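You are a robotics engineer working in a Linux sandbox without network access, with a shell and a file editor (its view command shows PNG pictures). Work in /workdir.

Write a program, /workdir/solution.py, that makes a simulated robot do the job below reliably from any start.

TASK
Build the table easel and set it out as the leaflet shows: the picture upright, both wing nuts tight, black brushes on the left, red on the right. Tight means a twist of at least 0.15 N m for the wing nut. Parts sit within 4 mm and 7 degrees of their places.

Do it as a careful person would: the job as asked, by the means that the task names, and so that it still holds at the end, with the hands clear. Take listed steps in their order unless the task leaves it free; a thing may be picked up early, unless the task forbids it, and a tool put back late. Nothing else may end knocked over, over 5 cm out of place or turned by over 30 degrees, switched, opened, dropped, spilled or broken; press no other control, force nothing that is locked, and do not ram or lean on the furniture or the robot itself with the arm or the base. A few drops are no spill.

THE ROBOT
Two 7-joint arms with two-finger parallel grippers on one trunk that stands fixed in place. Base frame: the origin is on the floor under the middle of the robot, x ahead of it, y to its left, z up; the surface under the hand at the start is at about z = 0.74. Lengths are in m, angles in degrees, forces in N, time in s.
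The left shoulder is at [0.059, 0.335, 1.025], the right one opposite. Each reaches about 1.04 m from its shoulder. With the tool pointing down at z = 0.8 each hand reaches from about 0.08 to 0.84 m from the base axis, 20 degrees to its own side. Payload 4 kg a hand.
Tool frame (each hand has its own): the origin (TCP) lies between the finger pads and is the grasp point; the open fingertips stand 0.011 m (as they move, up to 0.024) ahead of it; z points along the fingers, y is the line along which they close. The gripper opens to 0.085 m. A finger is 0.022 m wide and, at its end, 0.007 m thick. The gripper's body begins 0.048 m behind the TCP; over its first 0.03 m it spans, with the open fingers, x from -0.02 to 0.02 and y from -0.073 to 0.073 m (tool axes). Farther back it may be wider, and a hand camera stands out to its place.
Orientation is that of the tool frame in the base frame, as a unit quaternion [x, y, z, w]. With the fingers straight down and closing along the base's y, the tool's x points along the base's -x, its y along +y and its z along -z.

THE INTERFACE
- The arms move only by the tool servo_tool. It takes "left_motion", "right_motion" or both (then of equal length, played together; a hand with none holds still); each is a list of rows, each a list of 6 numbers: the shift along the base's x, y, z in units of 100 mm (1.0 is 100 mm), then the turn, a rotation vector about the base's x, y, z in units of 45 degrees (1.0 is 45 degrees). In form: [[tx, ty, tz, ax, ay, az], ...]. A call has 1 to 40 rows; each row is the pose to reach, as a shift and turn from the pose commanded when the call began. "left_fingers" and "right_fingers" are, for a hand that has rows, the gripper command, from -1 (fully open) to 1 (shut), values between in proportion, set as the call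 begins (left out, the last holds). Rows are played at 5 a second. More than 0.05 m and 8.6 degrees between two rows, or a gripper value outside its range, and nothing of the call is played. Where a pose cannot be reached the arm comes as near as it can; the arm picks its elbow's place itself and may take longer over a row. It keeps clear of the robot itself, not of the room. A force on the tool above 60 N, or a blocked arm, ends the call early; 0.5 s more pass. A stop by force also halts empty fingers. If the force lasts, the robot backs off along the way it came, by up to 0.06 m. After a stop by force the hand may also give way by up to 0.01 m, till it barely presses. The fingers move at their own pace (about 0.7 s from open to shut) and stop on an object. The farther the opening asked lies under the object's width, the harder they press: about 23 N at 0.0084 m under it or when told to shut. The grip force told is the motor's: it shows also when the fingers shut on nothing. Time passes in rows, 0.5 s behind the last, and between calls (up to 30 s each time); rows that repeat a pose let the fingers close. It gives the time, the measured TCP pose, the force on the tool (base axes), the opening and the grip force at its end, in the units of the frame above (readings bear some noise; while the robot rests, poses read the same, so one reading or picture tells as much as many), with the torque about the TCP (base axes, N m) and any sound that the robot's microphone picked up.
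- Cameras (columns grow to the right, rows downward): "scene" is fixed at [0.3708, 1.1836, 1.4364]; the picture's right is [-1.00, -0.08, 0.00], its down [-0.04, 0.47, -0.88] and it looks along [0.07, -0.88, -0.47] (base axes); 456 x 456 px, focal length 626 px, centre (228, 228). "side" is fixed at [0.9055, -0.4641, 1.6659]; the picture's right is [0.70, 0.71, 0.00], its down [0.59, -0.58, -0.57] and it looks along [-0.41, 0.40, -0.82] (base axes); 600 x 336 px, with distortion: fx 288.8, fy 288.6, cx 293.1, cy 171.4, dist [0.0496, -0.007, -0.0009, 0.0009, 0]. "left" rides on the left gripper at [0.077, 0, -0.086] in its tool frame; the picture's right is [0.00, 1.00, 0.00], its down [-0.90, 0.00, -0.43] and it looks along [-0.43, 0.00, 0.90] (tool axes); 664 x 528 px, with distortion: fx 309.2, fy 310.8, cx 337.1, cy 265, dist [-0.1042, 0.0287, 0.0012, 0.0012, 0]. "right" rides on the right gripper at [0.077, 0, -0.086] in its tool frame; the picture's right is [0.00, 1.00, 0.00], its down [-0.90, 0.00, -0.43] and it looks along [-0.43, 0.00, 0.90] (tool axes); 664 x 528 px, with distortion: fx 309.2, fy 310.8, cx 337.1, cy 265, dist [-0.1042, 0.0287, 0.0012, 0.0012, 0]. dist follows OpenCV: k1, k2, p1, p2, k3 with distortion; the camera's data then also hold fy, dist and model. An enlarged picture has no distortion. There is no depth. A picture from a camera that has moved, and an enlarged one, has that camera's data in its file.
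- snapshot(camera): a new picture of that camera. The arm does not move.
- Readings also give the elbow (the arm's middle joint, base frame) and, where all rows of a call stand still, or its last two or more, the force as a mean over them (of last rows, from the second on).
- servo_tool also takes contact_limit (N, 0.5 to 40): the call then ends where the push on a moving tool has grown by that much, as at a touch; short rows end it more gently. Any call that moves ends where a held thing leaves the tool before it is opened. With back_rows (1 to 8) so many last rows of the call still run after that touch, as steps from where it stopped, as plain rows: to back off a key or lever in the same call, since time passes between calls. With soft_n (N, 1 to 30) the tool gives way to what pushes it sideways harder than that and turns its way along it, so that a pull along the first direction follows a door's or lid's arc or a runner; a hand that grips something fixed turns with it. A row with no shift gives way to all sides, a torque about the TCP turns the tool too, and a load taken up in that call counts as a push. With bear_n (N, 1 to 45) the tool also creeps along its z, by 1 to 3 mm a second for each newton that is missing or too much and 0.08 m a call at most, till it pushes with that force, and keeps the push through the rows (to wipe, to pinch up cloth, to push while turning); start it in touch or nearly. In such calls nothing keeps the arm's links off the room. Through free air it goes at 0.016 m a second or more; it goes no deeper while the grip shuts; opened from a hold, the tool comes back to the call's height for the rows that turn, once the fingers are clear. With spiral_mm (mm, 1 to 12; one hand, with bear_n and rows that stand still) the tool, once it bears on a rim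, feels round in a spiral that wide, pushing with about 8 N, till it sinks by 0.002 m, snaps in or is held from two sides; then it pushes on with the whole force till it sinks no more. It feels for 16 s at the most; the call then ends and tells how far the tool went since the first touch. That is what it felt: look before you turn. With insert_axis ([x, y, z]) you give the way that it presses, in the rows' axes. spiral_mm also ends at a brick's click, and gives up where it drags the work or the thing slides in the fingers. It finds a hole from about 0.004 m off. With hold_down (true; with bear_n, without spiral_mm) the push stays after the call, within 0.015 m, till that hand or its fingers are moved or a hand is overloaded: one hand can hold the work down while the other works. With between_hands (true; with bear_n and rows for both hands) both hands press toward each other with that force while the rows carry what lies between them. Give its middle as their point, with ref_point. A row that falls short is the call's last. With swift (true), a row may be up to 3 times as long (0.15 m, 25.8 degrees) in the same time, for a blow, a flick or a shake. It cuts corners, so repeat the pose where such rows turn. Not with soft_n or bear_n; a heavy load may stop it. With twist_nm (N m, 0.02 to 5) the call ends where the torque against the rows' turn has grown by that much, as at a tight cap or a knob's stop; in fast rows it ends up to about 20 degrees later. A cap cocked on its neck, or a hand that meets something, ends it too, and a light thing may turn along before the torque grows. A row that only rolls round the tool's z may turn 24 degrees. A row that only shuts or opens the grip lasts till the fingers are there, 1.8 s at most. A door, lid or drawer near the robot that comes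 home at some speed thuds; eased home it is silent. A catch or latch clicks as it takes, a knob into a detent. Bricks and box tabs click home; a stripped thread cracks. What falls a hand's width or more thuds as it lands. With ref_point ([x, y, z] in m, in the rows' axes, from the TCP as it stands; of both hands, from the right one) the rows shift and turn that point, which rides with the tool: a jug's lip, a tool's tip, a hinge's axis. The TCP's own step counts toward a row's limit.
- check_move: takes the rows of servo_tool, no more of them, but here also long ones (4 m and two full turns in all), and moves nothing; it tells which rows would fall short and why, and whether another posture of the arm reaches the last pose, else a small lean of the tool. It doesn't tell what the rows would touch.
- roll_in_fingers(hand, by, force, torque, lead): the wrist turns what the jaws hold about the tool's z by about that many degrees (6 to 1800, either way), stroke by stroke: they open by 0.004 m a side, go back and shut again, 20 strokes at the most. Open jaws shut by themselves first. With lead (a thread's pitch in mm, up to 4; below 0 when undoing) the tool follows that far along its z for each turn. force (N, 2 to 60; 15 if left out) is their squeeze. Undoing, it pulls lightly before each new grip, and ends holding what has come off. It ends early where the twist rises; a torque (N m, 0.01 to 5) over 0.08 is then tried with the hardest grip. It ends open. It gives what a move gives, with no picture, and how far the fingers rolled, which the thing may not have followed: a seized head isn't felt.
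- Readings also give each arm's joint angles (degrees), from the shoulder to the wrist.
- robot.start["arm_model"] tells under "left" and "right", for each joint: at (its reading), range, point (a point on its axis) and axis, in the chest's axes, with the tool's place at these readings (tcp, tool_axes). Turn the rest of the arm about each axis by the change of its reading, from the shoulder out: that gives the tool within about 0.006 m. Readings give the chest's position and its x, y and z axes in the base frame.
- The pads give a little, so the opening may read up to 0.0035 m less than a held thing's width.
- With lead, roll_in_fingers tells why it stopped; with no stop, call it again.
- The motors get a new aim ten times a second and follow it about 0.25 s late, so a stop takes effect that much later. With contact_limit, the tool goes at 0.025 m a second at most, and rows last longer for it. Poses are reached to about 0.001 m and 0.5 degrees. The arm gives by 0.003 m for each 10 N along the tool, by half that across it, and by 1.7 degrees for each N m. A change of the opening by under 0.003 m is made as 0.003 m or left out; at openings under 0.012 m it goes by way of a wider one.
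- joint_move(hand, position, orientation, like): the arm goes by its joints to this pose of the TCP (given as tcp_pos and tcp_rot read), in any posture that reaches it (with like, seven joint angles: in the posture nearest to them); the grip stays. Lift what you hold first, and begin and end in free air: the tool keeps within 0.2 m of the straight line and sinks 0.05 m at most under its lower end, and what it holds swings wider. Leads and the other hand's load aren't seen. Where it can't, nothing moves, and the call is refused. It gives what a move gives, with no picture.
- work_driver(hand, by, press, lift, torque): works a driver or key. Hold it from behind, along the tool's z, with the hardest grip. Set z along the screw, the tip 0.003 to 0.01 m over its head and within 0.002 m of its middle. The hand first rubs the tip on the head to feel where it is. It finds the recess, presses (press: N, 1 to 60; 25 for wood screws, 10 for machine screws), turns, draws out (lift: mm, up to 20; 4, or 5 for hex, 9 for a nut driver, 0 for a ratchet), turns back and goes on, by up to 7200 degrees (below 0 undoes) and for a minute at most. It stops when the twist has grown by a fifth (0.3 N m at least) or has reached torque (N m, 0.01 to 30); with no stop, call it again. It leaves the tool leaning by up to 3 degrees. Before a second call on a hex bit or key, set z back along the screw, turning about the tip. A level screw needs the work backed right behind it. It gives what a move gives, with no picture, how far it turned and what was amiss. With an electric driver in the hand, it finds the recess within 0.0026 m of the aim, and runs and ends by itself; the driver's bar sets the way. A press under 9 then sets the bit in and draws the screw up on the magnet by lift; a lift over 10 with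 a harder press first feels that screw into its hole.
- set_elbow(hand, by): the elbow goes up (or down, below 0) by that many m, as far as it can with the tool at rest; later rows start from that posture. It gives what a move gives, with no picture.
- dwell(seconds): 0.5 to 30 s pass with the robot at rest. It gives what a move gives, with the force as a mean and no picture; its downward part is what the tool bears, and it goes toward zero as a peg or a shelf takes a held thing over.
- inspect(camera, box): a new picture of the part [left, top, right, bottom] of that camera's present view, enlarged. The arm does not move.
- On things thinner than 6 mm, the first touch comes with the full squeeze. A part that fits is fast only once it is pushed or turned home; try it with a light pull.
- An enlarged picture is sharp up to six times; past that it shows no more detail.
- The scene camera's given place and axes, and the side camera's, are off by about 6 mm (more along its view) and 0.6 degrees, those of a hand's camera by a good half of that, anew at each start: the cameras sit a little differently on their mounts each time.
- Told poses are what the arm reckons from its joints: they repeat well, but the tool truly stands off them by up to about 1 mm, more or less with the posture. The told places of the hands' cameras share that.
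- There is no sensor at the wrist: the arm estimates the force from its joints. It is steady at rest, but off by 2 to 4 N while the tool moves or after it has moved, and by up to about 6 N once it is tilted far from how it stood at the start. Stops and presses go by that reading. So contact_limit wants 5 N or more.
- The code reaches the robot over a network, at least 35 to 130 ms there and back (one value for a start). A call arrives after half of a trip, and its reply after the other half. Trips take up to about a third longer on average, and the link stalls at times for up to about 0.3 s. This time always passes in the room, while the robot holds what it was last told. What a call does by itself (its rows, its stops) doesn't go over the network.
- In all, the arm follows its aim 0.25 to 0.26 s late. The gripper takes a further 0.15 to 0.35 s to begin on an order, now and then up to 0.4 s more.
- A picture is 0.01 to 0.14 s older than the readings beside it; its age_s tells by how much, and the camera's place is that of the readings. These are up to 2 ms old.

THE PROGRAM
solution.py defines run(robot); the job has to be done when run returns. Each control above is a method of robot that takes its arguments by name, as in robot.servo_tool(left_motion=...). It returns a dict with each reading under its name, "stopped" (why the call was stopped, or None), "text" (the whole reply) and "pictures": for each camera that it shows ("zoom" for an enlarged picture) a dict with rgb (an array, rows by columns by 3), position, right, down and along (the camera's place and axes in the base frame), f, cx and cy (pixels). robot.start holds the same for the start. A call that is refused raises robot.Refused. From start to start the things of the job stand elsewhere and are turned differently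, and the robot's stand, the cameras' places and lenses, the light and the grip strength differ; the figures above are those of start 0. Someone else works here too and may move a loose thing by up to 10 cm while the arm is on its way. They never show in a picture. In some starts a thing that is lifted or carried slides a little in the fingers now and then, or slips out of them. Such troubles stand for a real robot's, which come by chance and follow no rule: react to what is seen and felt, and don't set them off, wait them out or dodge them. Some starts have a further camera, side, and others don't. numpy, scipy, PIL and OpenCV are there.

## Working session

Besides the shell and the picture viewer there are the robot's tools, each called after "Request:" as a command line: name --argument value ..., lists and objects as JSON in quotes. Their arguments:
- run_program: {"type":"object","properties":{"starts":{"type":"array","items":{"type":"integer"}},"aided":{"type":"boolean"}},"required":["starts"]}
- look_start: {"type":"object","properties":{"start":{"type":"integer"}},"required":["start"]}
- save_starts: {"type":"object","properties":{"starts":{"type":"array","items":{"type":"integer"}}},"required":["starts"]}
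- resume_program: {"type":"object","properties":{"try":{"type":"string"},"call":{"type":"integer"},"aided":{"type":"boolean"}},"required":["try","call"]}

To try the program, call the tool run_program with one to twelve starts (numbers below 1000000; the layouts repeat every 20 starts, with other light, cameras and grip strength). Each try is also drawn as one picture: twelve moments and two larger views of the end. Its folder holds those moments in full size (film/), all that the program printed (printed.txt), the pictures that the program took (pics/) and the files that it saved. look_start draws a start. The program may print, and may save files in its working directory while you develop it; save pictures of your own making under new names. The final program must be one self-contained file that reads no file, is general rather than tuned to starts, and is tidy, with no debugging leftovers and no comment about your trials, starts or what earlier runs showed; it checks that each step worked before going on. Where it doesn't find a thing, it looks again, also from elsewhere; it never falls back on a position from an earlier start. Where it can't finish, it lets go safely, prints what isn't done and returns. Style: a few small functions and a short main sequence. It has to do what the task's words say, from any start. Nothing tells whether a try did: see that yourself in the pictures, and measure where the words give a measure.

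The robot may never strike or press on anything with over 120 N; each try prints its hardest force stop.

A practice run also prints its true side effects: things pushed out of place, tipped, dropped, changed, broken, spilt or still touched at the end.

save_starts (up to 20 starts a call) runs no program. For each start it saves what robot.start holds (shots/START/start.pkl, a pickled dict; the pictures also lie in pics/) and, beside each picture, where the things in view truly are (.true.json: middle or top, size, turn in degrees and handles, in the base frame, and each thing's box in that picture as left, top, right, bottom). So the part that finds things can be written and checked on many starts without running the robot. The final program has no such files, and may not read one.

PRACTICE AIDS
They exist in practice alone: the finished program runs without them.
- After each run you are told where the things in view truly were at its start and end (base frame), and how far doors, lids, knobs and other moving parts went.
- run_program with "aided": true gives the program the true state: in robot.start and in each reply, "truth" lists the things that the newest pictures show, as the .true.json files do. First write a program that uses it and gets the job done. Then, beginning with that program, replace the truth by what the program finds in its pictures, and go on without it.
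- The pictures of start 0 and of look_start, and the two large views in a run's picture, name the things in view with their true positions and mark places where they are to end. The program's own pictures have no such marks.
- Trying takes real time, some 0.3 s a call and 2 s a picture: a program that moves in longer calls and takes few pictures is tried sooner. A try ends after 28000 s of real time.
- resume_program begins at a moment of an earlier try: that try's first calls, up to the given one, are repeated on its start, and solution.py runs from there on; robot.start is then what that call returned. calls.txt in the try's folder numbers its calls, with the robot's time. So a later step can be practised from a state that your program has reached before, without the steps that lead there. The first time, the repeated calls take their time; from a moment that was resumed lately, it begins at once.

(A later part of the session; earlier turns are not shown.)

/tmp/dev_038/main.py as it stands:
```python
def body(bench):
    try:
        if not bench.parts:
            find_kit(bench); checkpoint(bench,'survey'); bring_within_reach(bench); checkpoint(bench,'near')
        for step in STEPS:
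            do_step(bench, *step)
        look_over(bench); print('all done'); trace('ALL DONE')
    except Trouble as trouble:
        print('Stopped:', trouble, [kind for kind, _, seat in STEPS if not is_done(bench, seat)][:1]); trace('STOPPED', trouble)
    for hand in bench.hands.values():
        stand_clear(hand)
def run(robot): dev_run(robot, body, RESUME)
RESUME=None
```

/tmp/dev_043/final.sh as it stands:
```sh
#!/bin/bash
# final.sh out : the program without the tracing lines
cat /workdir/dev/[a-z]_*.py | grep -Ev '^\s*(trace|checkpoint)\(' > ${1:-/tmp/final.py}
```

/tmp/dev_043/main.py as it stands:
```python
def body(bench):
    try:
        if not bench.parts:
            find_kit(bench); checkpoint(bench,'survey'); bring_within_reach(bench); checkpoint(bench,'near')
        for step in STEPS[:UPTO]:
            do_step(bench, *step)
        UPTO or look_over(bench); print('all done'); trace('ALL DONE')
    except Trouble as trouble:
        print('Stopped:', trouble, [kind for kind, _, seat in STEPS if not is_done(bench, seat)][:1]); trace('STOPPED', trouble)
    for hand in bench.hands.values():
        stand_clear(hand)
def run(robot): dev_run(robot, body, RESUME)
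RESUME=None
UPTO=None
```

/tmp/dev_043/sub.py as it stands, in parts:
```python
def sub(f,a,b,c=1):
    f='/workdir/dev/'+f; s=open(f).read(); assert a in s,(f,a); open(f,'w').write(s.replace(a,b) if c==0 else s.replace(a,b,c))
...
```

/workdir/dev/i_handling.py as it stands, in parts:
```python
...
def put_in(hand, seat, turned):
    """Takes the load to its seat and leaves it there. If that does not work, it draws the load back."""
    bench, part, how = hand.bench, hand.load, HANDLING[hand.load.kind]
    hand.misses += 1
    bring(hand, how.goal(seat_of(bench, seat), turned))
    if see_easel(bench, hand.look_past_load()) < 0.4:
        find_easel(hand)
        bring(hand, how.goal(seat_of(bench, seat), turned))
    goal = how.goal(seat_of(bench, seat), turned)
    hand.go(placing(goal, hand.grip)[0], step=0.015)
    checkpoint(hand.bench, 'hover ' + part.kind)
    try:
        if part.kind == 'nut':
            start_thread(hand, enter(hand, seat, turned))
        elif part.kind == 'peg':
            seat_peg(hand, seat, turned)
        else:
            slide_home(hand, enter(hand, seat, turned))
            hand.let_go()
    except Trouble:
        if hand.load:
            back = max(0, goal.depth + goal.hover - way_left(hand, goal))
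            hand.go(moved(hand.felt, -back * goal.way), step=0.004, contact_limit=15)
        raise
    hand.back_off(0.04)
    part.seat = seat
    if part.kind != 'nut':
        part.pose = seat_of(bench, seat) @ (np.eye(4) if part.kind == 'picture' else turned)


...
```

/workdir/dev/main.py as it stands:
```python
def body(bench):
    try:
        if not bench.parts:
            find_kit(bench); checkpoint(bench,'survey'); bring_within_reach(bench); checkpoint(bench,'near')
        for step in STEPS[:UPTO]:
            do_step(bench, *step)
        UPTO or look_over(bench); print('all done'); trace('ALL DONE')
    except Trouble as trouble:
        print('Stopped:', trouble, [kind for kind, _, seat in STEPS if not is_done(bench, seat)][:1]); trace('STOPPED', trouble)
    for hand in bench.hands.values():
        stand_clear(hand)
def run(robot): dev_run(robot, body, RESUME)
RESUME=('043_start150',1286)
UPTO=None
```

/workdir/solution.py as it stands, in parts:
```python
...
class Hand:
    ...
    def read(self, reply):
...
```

Request:
resume_program --try "043_start150" --call 1286

```text
start 150: the program ran to its end; ended at 2394 s after 183 calls; force stops 0; side effects: none; picture: runs/045_start150/film.png
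truly, at the start (base frame, m): easel base middle [0.531, 0.027, 0.77], turned -89.0 degrees; easel upright middle [0.631, 0.402, 0.859], turned -85.0 degrees; ledge peg middle [0.483, -0.203, 0.761], turned -90.0 degrees; steel washer middle [0.479, -0.303, 0.756], turned -90.0 degrees; blue water pot middle [0.377, -0.097, 0.761], turned -141.0 degrees; easel upright middle [0.641, 0.282, 0.859], turned -85.0 degrees; ledge peg middle [0.483, -0.253, 0.761], turned -90.0 degrees; steel washer middle [0.479, -0.353, 0.756], turned -90.0 degrees; blue water pot middle [0.744, -0.298, 0.761], turned 77.0 degrees; easel ledge middle [0.528, 0.333, 0.757], turned -85.0 degrees; painted landscape block middle [0.583, 0.338, 0.798], turned -85.0 degrees; easel clamp bar middle [0.464, 0.328, 0.758], turned -85.0 degrees; easel head rail middle [0.401, 0.323, 0.758], turned -85.0 degrees; four well china palette middle [0.54, -0.278, 0.754], turned -90.0 degrees; black mop paintbrush middle [0.657, -0.204, 0.83], turned -90.0 degrees; black mop paintbrush middle [0.657, -0.304, 0.83], turned -90.0 degrees
truly, at the end (base frame, m): easel base middle [0.535, 0.025, 0.77], turned -88.0 degrees; easel upright middle [0.608, 0.087, 0.875], turned -88.0 degrees; ledge peg middle [0.591, 0.087, 0.815], turned -94.0 degrees; blue water pot middle [0.469, 0.135, 0.781], turned -139.0 degrees; easel upright middle [0.612, -0.032, 0.875], turned -88.0 degrees; ledge peg middle [0.595, -0.033, 0.815], turned -94.0 degrees; steel washer middle [0.63, 0.088, 0.976], turned -97.0 degrees; blue water pot middle [0.477, -0.089, 0.781], turned 68.0 degrees; easel ledge middle [0.594, 0.027, 0.833], turned -88.0 degrees; painted landscape block middle [0.598, 0.027, 0.891], turned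 -88.0 degrees; easel clamp bar middle [0.618, 0.028, 0.944], turned -88.0 degrees; easel head rail middle [0.631, 0.028, 0.97], turned -88.0 degrees; four well china palette middle [0.471, 0.024, 0.768], turned -88.0 degrees; black mop paintbrush middle [0.602, 0.156, 0.844], turned -59.0 degrees; black mop paintbrush middle [0.548, 0.153, 0.844], turned 57.0 degrees; red sable paintbrush middle [0.611, -0.1, 0.84], turned -29.0 degrees
all done
[1467 2394s] real 317 cpu 40.2
```

```bash
cd /workdir; grep "refused\|TROUBLE\|done \|SLID\|short\|peck [1-9]" runs/045_start150/log.txt | cut -c1-220; for s in 144 145 149; do echo == $s; grep "TROUBLE\|set down\|stroke\|tight" runs/043_start$s/log.txt | cut -c1-110 | awk '!/stroke/ || ++k%12==0' | head -34; done
```

```text
[1287 2106s] refused it found no way there; nothing moved [ 21.2  22.9  22.6 114.1 111.1  -6.5  62.7] [ 20.36  28.64 -19.43  90.19  85.08  29.05  98.03]
[1288 2110s] short <541.2 148.6 1173.3|-38.6 133.9 14.1> <717.3 -161.1 1031.5|-13.9 124.6 -1.0> [ 33.   26.1  18.8 102.7 106.    3.9  68.5] [ 19.52  34.37 -61.46  66.27  59.06  64.6  133.35]
[1288 2110s] TROUBLE brush it found no way there; nothing moved
[1289 2110s] refused it found no way there; nothing moved [ 33.   26.1  18.8 102.7 106.    3.9  68.5] [ 18.16  27.33 -24.22  90.97  80.12  30.45 101.84]
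[1290 2114s] short <541.3 73.9 1162.4|-38.6 134.0 14.2> <720.9 -83.7 1065.2|-16.9 120.2 0.5> [42.4 27.3 21.5 97.8 88.4  7.2 83.2] [  3.32  28.55 -67.23  79.25  54.23  57.   135.19]
[1290 2114s] TROUBLE brush it found no way there; nothing moved
[1303 2136s] TROUBLE brush the brush is not where it was
[1356 2226s] === checkpoint done brush
[1388 2276s] === checkpoint done brush
[1422 2323s] === checkpoint done brush
[1423 2323s] === checkpoint done brush
[1424 2323s] === checkpoint done brush
[1425 2323s] === checkpoint done pot
[1436 2344s] === checkpoint done palette
[1437 2344s] === checkpoint done pot
[1438 2344s] === checkpoint done brush
[1450 2365s] === checkpoint done brush
== 144
[548 921s] TROUBLE nut the nut is not where it was
[596 1034s] TROUBLE nut the nut is not where it was
[633 1126s] === checkpoint set down nut
[645 1175s] TROUBLE nut the nut is not where it was
[671 1248s] TROUBLE nut the nut is not where it was
[702 1331s] === checkpoint set down nut
[882 1595s] stroke prised 150 16.8 19.2
[898 1610s] tighten False 54.9 [-0.06 -0.07  0.02] 14.9 14.4
[925 1639s] tighten True 83.9 [0.36 0.52 0.56] 14.9 15.2
[934 1685s] TROUBLE nut the nut is not where it was
[946 1738s] TROUBLE nut the nut is not where it was
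[981 1817s] TROUBLE nut the nut is not where it was
[1023 1921s] === checkpoint set down nut
[1046 1990s] === checkpoint set down nut
[1061 2020s] TROUBLE nut the nut is not where it was
[1085 2069s] TROUBLE nut the nut is not where it was
[1132 2175s] === checkpoint set down nut
[1304 2425s] stroke False 209 17.2 17.6
[1334 2464s] tighten True 29.3 [0.19 0.54 0.51] 14.4 14
[1401 2558s] TROUBLE pot there is no clear way for the arm
== 145
[406 697s] TROUBLE clamp bar the clamp bar is not where it was
[428 754s] === checkpoint set down clamp bar
[431 775s] TROUBLE clamp bar the clamp bar is not where it was
[594 1054s] TROUBLE nut the nut is not where it was
[610 1111s] === checkpoint set down nut
[634 1180s] === checkpoint set down nut
[856 1503s] stroke prised 209 16.8 20.9
[868 1516s] tighten True 34.2 [0.31 0.46 0.54] 14.8 13.9
[879 1557s] TROUBLE nut the nut is not where it was
[885 1593s] TROUBLE nut the nut is not where it was
[904 1656s] TROUBLE nut the nut is not where it was
[946 1753s] === checkpoint set down nut
[952 1785s] TROUBLE nut the nut is not where it was
[978 1858s] === checkpoint set down nut
[1159 2118s] stroke prised 209 16.8 26.4
[1171 2132s] tighten True 34 [0.17 0.46 0.48] 14.5 13.9
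== 149
[545 892s] TROUBLE nut the nut is not where it was
[558 920s] TROUBLE nut the nut is not where it was
[781 1268s] stroke prised 179 17.3 19.5
[789 1280s] tighten True 13.9 [0.39 0.42 0.47] 11.5 11.5
[798 1324s] TROUBLE nut the nut is not where it was
[820 1392s] TROUBLE nut the nut is not where it was
[834 1446s] TROUBLE nut the nut is not where it was
[846 1497s] TROUBLE nut the nut is not where it was
[1040 1791s] stroke False 209 17.3 17.5
[1060 1817s] tighten True 28.9 [0.05 0.45 0.59] 14.5 14
[1135 1934s] TROUBLE pot the pot is not where it was
[1187 2043s] === checkpoint set down pot
```

View /workdir/runs/045_start150/film.png

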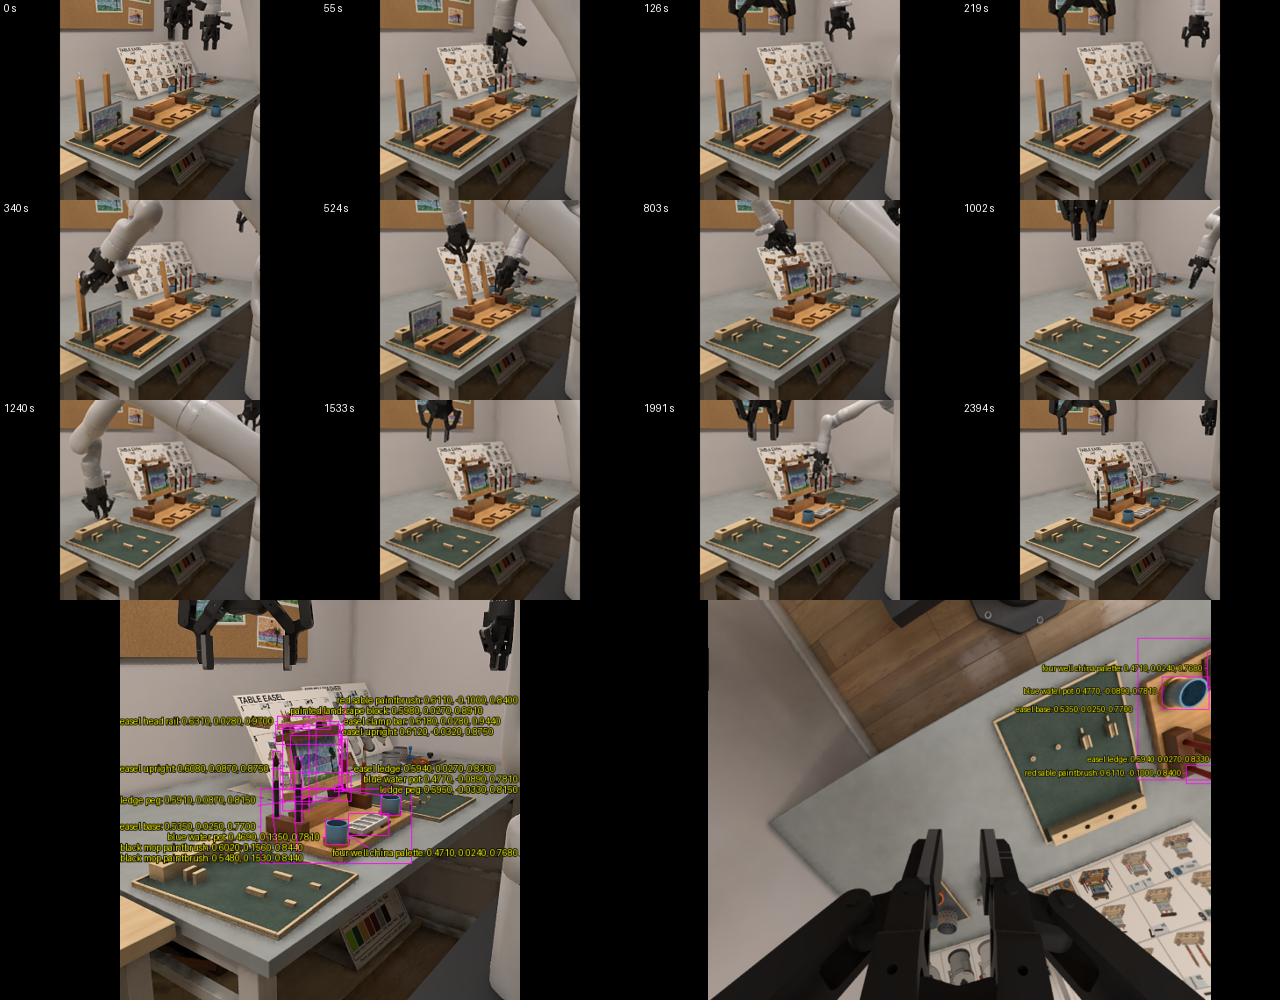

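```bash
cd /workdir; sed -i "s/^RESUME=.*/RESUME=None/" dev/main.py; bash dev/final.sh /workdir/solution.py; python3 dev/lint.py solution.py; head -22 solution.py; grep -nE "open\(|pickle|trace|checkpoint|TODO|start [0-9]|run [0-9]" solution.py | head; python3 -c "
import ast;ast.parse(open('solution.py').read());print('parses')"; wc -l solution.py; awk -F'[[ ]' '$2>=1290 && $2<=1335' runs/045_start150/log.txt | grep -v "creep\|rectangle" | cut -c1-170 | head -30
```

```text
unused top ['run']
unused methods []
unused attrs set()
unused in plan_rest {'hand'}
unused in plan_release {'grip'}
longest [(25, 'recognise'), (26, 'plan'), (26, 'refine'), (27, 'put_in'), (27, 'see_easel'), (30, 'grasp')] wide []
import contextlib
import copy
import functools
import itertools
import types

import cv2
import numpy as np
from scipy.spatial.transform import Rotation

# ----------------------------------------------------------------------------------------------
# Poses: 4 x 4 matrices. Lengths in m, angles in degrees.
# ----------------------------------------------------------------------------------------------
MM = 0.001
X, Y, Z = np.eye(3)
inv = np.linalg.inv
NO_BOXES = np.zeros((0, 4, 4))      # a box is the matrix that maps the cube from -1 to 1 onto it


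def shift(x=0.0, y=0.0, z=0.0):
    pose = np.eye(4)
    pose[:3, 3] = x, y, z
parses
2723 solution.py
[1290 2114s] short <541.3 73.9 1162.4|-38.6 134.0 14.2> <720.9 -83.7 1065.2|-16.9 120.2 0.5> [42.4 27.3 21.5 97.8 88.4  7.2 83.2] [  3.32  28.55 -67.23  79.25  54.23  57.
[1290 2114s] TROUBLE brush it found no way there; nothing moved
[1290 2114s] === checkpoint trouble
[1291 2114s] held brush <0.2 0.0 -0.5|-0.1 -0.3 0.1> 0.963
[1291 2114s] plan brush 0.814 3 right <-8.9 0.0 107.9|-0.1 138.3 -0.2> <0.0 0.0 0.0|0.0 0.0 30.0>
[1291 2114s] plan brush inf 0
[1291 2114s] plan brush 0.994 14 right <-8.9 0.0 107.9|-0.1 138.3 -0.2> None
[1296 2125s] held brush <0.2 0.0 -0.5|-0.0 -0.3 0.0> 0.988
[1298 2129s] feed 0.428 <0.4 0.8 0.5|0.2 -0.1 0.1>
[1300 2132s]   * servo_tool heard: thud
[1300 2132s] === checkpoint set down brush
[1300 2132s] plan brush 0.772 6 right <-9.3 0.0 108.4|0.0 138.0 0.0> <0.0 0.0 0.0|0.0 0.0 30.0>
[1303 2136s]   group brush 1 inf <-1.6 -0.2 1.0|0.1 0.1 0.6> 0.463
[1303 2136s] TROUBLE brush the brush is not where it was
[1303 2136s] === checkpoint trouble
[1306 2143s]   group brush 1 inf <0.1 0.0 0.0|-0.1 -0.1 -0.4> 0.304
[1324 2169s] recognise brush <755.2 -150.1 743.8|69.8 -66.5 -67.7> [1. 1.] [1. 1.] 0.862
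[1324 2169s] recognise brush <755.2 -150.1 743.7|72.5 -64.4 -70.7> [1. 1.] [1. 1.] 0.568
[1324 2169s] recognise brush <755.2 -150.1 743.8|55.3 -75.1 -52.6> [1. 1.] [1. 1.] 0.0133
[1324 2169s] recognise brush <755.2 -150.1 743.8|86.3 -53.1 -85.3> [1. 1.] [1. 1.] -0.114
[1324 2169s] plan brush 11.5 4 right <-0.0 21.9 58.6|80.9 80.9 -60.9> <0.0 0.0 0.0|0.0 0.0 90.0>
[1327 2176s]   group brush 1 inf <-0.1 -0.1 0.4|0.0 -0.0 0.0> 0.845
[1330 2182s] floor 4 [-0.62  0.18 -0.88] [-0.3 -1.8  5.9]
[1332 2184s] gripped 10.4 10.4 [ 1.5 -0.9  1.1]
[1334 2187s] held brush <0.5 0.0 -0.9|-0.0 -0.1 0.1> 0.943
```

```bash
cd /workdir; sed -n '/^def rest_goals/,/^def plan_push/p' dev/g_grips.py; sed -n 143,170p dev/d_parts.py; grep -n "misses" dev/[a-z]_*.py | cut -c1-150
```

```text
def rest_goals(bench, part):
    """A function that gives the goals for setting the part down with a grip, best in a way better than it lies now."""
    spots, rests = free_spots(bench, part), RESTS[part.kind]
    likeness = [rest[2, :3] @ part.pose[2, :3] for rest in rests]
    same, now = np.argmax(np.minimum(likeness, 0.7)), np.argmax(likeness)
    yaws = range(0, 360, 30 if FOOTPRINTS[part.kind][1] < 64 else 180)

    def goals(grip, ranks=None):
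        found = []
        for rank, rest in enumerate(rests[:ranks]):
            down = (rest @ grip.pose)[:3, 2]
            tilt = np.degrees(np.arccos(np.clip(-down[2], -1, 1)))
            axis, leans = unit(np.cross(down, -Z) + 1e-9), LEANS[part.kind] if rank == 0 else min(LEANS[part.kind])
            lean = np.clip(tilt - 40, 0, 1 / np.linalg.norm(axis[:2] / leans))
            pose = turn(axis * lean) @ rest
            lowest = [corners_of(boxes)[:, 2].min() for boxes in (
                pose @ part.shape.boxes, pose @ grip.pose @ gripper_boxes(round(grip.open, 3))[TIPS])]
            rise = max(lean / 25 * MM - lowest[0], 0.002 - lowest[1]) if lean else max(0, 0.0005 - lowest[1])
            if tilt - lean < 68 and rise + lowest[0] < 0.013 and (rank == now or not grip.blind):
                cost = rank + 4 * (rank >= same) + (tilt - lean) / 60 + (rise + lowest[0]) * 100
                found += [Goal(spot @ rz(yaw) @ shift(z=rise) @ pose, cost=cost + more, turned=spot @ rz(yaw) @ rest)
                          for spot, more in spots for yaw in yaws]
        return found
    return goals


def plan_rest(bench, part, seat, holder):
    """Like plan, for setting the part down so that it can go to the seat, if any, at once or after one more move."""
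    goals_for, known = rest_goals(bench, part), {}

    def outlook(hand, grip, goal):
        if goal.turned.tobytes() not in known and len(known) < 20:
            now, part.pose = part.pose, goal.turned
            cost = plan_seat(bench, part, seat)[0]
            if not np.isfinite(cost) and goal.turned[2, :3] @ RESTS[part.kind][0][2, :3] < 0.9:
                cost = 3 + plan(bench, part, lambda grip: goals_for(grip, 1))[0]
            known[goal.turned.tobytes()], part.pose = np.clip(cost / 2 - 3, 0, 7), now
        return known.get(goal.turned.tobytes(), 7)
    return plan(bench, part, goals_for, holder, None if seat is None else outlook)


def plan_release(bench, hand):
    """Like plan, for setting the load down just as it is held."""
    part = hand.load
    foot = shift(*part.middle[:2], corners_of(np.concatenate([part.boxes, hand.boxes()]))[:, 2].min() - 2 * MM)
    goals = [Goal(spot @ rz(yaw) @ inv(foot) @ part.pose) for spot, _ in free_spots(bench, part) for yaw in range(0, 360, 90)]
    return plan(bench, part, lambda grip: goals, hand)


def pushing(part, frame, changes):
    """Ways to push a part along the frame's x through the changes: cost, opening and the tool's poses from before it on."""
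    spread = round(np.clip(np.ptp(carry(inv(frame), corners_of(part.boxes))[:, 1]) / 2 - 0.01, 0, 0.07), 3)
    bent = apart(changes[0], changes[-1])[1] > 1
    openings = {spread, 0} if spread > 0.04 or not bent else ()
    for opening, yaw, tilt in itertools.product(openings, (0, 180), (0, 25, -25, 45, -45)):
        gripper, touch = gripper_boxes(opening), frame @ pointing(yaw, tilt)
        touch = moved(touch, (frame[2, 3] + 2 * MM - corners_of(touch @ gripper[TIPS])[:, 2].min()) * Z)
        while clearance(touch @ gripper, part.boxes) <= 0:
            touch = moved(touch, -2 * MM * frame[:3, 0])
        start = moved(touch, -7 * MM * frame[:3, 0])
        yield (spread - opening) * 40, opening, [start @ shift(z=-READY), start, *(change @ touch for change in changes)]


def dragging(part, changes):
    """Like pushing, with the shut fingertips bearing down on the part. The opening is given as None."""
    for yaw, tilt in itertools.product(range(0, 360, 45), (0, 20, -20, 40, -40)) if apart(changes[0], changes[-1])[1] < 1 else ():
        touch = shift(*part.middle) @ pointing(yaw, tilt) @ at(-11 * np.sign(tilt), 0, -finger_tip(0))
        while clearance(touch @ gripper_boxes(0), part.boxes) <= 0:
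            touch = moved(touch, MM * Z)
        start = moved(touch, 4 * MM * Z)
        yield 1 + abs(tilt) / 40, None, [start @ shift(z=-READY), start, *(change @ touch for change in changes)]


def awkwardness(bench, part, pose):
    """A cost for how hard the part would be to take at that pose."""
    there = Part(part.kind, pose)
    ways = [(cost, hand, taking(there, grip)) for cost, grip in ways_to_take(bench, there, part) for hand in bench.hands.values()]
    ways = sorted([way for way in ways if way[1].chain.may_reach(way[2])], key=lambda way: way[0])[:10]
    costs = sorted([cost + hand.chain.effort(poses, hand.joints) for cost, hand, poses in ways] + [10] * 4)
    return np.mean(costs[:4]) + 10 * apart(pose, bench.base.pose)[0]


def plan_push(bench, part, anyhow):
}

# The ways in which a loose part may lie, the handiest first: its middle over the origin and its length along y.
RESTS = {
    'upright': [at(0, 113, 9) @ rx(90) @ rz(roll) for roll in (-90, 0)],
    'peg': [at(0, -4.5, 7) @ rz(90), at(z=16) @ ry(-90)],
    'ledge': [at(), at(-11, 0, 24) @ ry(90), at(11, 0, 24) @ ry(-90), at(z=19.5) @ ry(171)],
    'picture': [at(), at(-52.5, 0, 6) @ ry(90), at(52.5, 0, 6) @ ry(-90)],
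    'clamp bar': [at(z=3.7) @ ry(9), at(-4, 0, 24) @ ry(90), at(4, 0, 24) @ ry(-90), at(z=14.2) @ ry(180)],
    'head rail': [at(), at(-5, 0, 12) @ ry(90)],
    'washer': [at()],
    'nut': [at(), at(-9, 0, 7) @ ry(90), at(-7, 0, 11.4) @ ry(124), at(-9, 0, 7) @ ry(90) @ rz(-19),
            at(-9, 0, 7) @ ry(90) @ rz(19), at(z=18) @ ry(180)],
    'palette': [at(), at(-8, 0, 23) @ ry(90), at(z=16) @ ry(180)],
    'pot': [at(), at(-21, 0, 22) @ ry(90)],
    'brush': [at(0, 84, 5) @ rx(90)],
}
ON_STUD = ('washer', 'nut')
LOOSE = ('pot', 'nut')                                  # the parts that come unpacked, two of each
CHANCE = {'nut': 0.12, 'peg': 0.12, 'washer': 0.12}     # the support that any jumble of edges may add to a small part
# How far a part may lean, about its x and its y, as it is let go, and still drop into its rest.
LEANS = {'upright': (20, 20), 'peg': (30, 30), 'ledge': (10, 52), 'picture': (1, 1), 'clamp bar': (10, 52), 'head rail': (20, 50),
         'washer': (1, 1), 'nut': (28, 28), 'palette': (10, 52), 'pot': (15, 15), 'brush': (20, 20)}
FOOTPRINTS = {'base': (200, 300), 'upright': (18, 226), 'peg': (14, 40), 'ledge': (48, 190), 'picture': (105, 148),
              'clamp bar': (48, 170), 'head rail': (24, 160), 'washer': (18, 18), 'nut': (26, 26), 'palette': (46, 110),
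              'pot': (44, 44), 'brush': (10, 168)}

# The logarithms of red over green and of green over blue.
dev/e_hand.py:135:        self.misses = 0                         # how often the hand has failed to put it in
dev/e_hand.py:186:        self.load, self.hold, self.taken, self.width, self.blind, self.misses = part, hold, hold, self.opening, blind, 0
dev/i_handling.py:324:    hand.misses += 1
dev/k_job.py:99:    if hand and not (holder and holder.misses > 1):
```

```bash
cd /workdir; cat > /tmp/ed.py <<'EOF'
exec(open('dev/sub.py').read())
sub('i_handling.py','    hand.misses += 1\n','    hand.misses += 0.25\n')
sub('i_handling.py','''    except Trouble:
        if hand.load:
            back = max(''','''    except Trouble:
        hand.misses += 0.75
        if hand.load:
            back = max(''')
sub('e_hand.py','# how often the hand has failed to put it in','# how often the hand has failed to put it in; on the way, a quarter each')
sub('a_geometry.py','import contextlib\n','''"""Builds the table easel and sets it out as its leaflet shows.

The hands' cameras find the parts by fitting the kit's shapes to the edges in their pictures. Each of the leaflet's steps
takes a part, feeds it into its seat by touch and checks it by eye; a part that slips or is moved is searched for anew.
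The leaflet's steps and the main sequence are at the end of the file.
"""
import contextlib
''')
EOF
python3 /tmp/ed.py; bash dev/final.sh /workdir/solution.py; python3 dev/lint.py solution.py | tail -1; python3 -c "
import importlib.util as u; s=u.spec_from_file_location('s','/workdir/solution.py'); m=u.module_from_spec(s); s.loader.exec_module(m); print('imports', len(m.STEPS))"; rm -rf /tmp/dev_046; cp -r dev /tmp/dev_046; cp solution.py /tmp/solution_046.py; md5sum solution.py; (timeout 300 python3 dev/offsim.py 5 2>&1 | cut -c1-400); md5sum solution.py
```

```text
longest [(25, 'recognise'), (26, 'plan'), (26, 'refine'), (27, 'see_easel'), (28, 'put_in'), (30, 'grasp')] wide []
imports 19
298e33d6e15eac08a6dc2c903200cf66  solution.py
5 cpu 89 sim 1177 swing 157 calls 779 pull [0. 0.] upr l2.5 upr l2.3 peg r5.9 hold left3.0-6 peg r5.4 hold left1.5+6 led l2.3 pic l0.5 cla l5.1 hea l1.9 was r1.0 was r1.5 nut r7.1 nut r2.9 fork l8 fork l8 nut r12.8 nut r5.1 nut r1.7 fork r4 pal r1.5 pot r1.3 pot r0.7 bru r3.0 bru r3.5 bru r1.6 bru r0.6
298e33d6e15eac08a6dc2c903200cf66  solution.py
```

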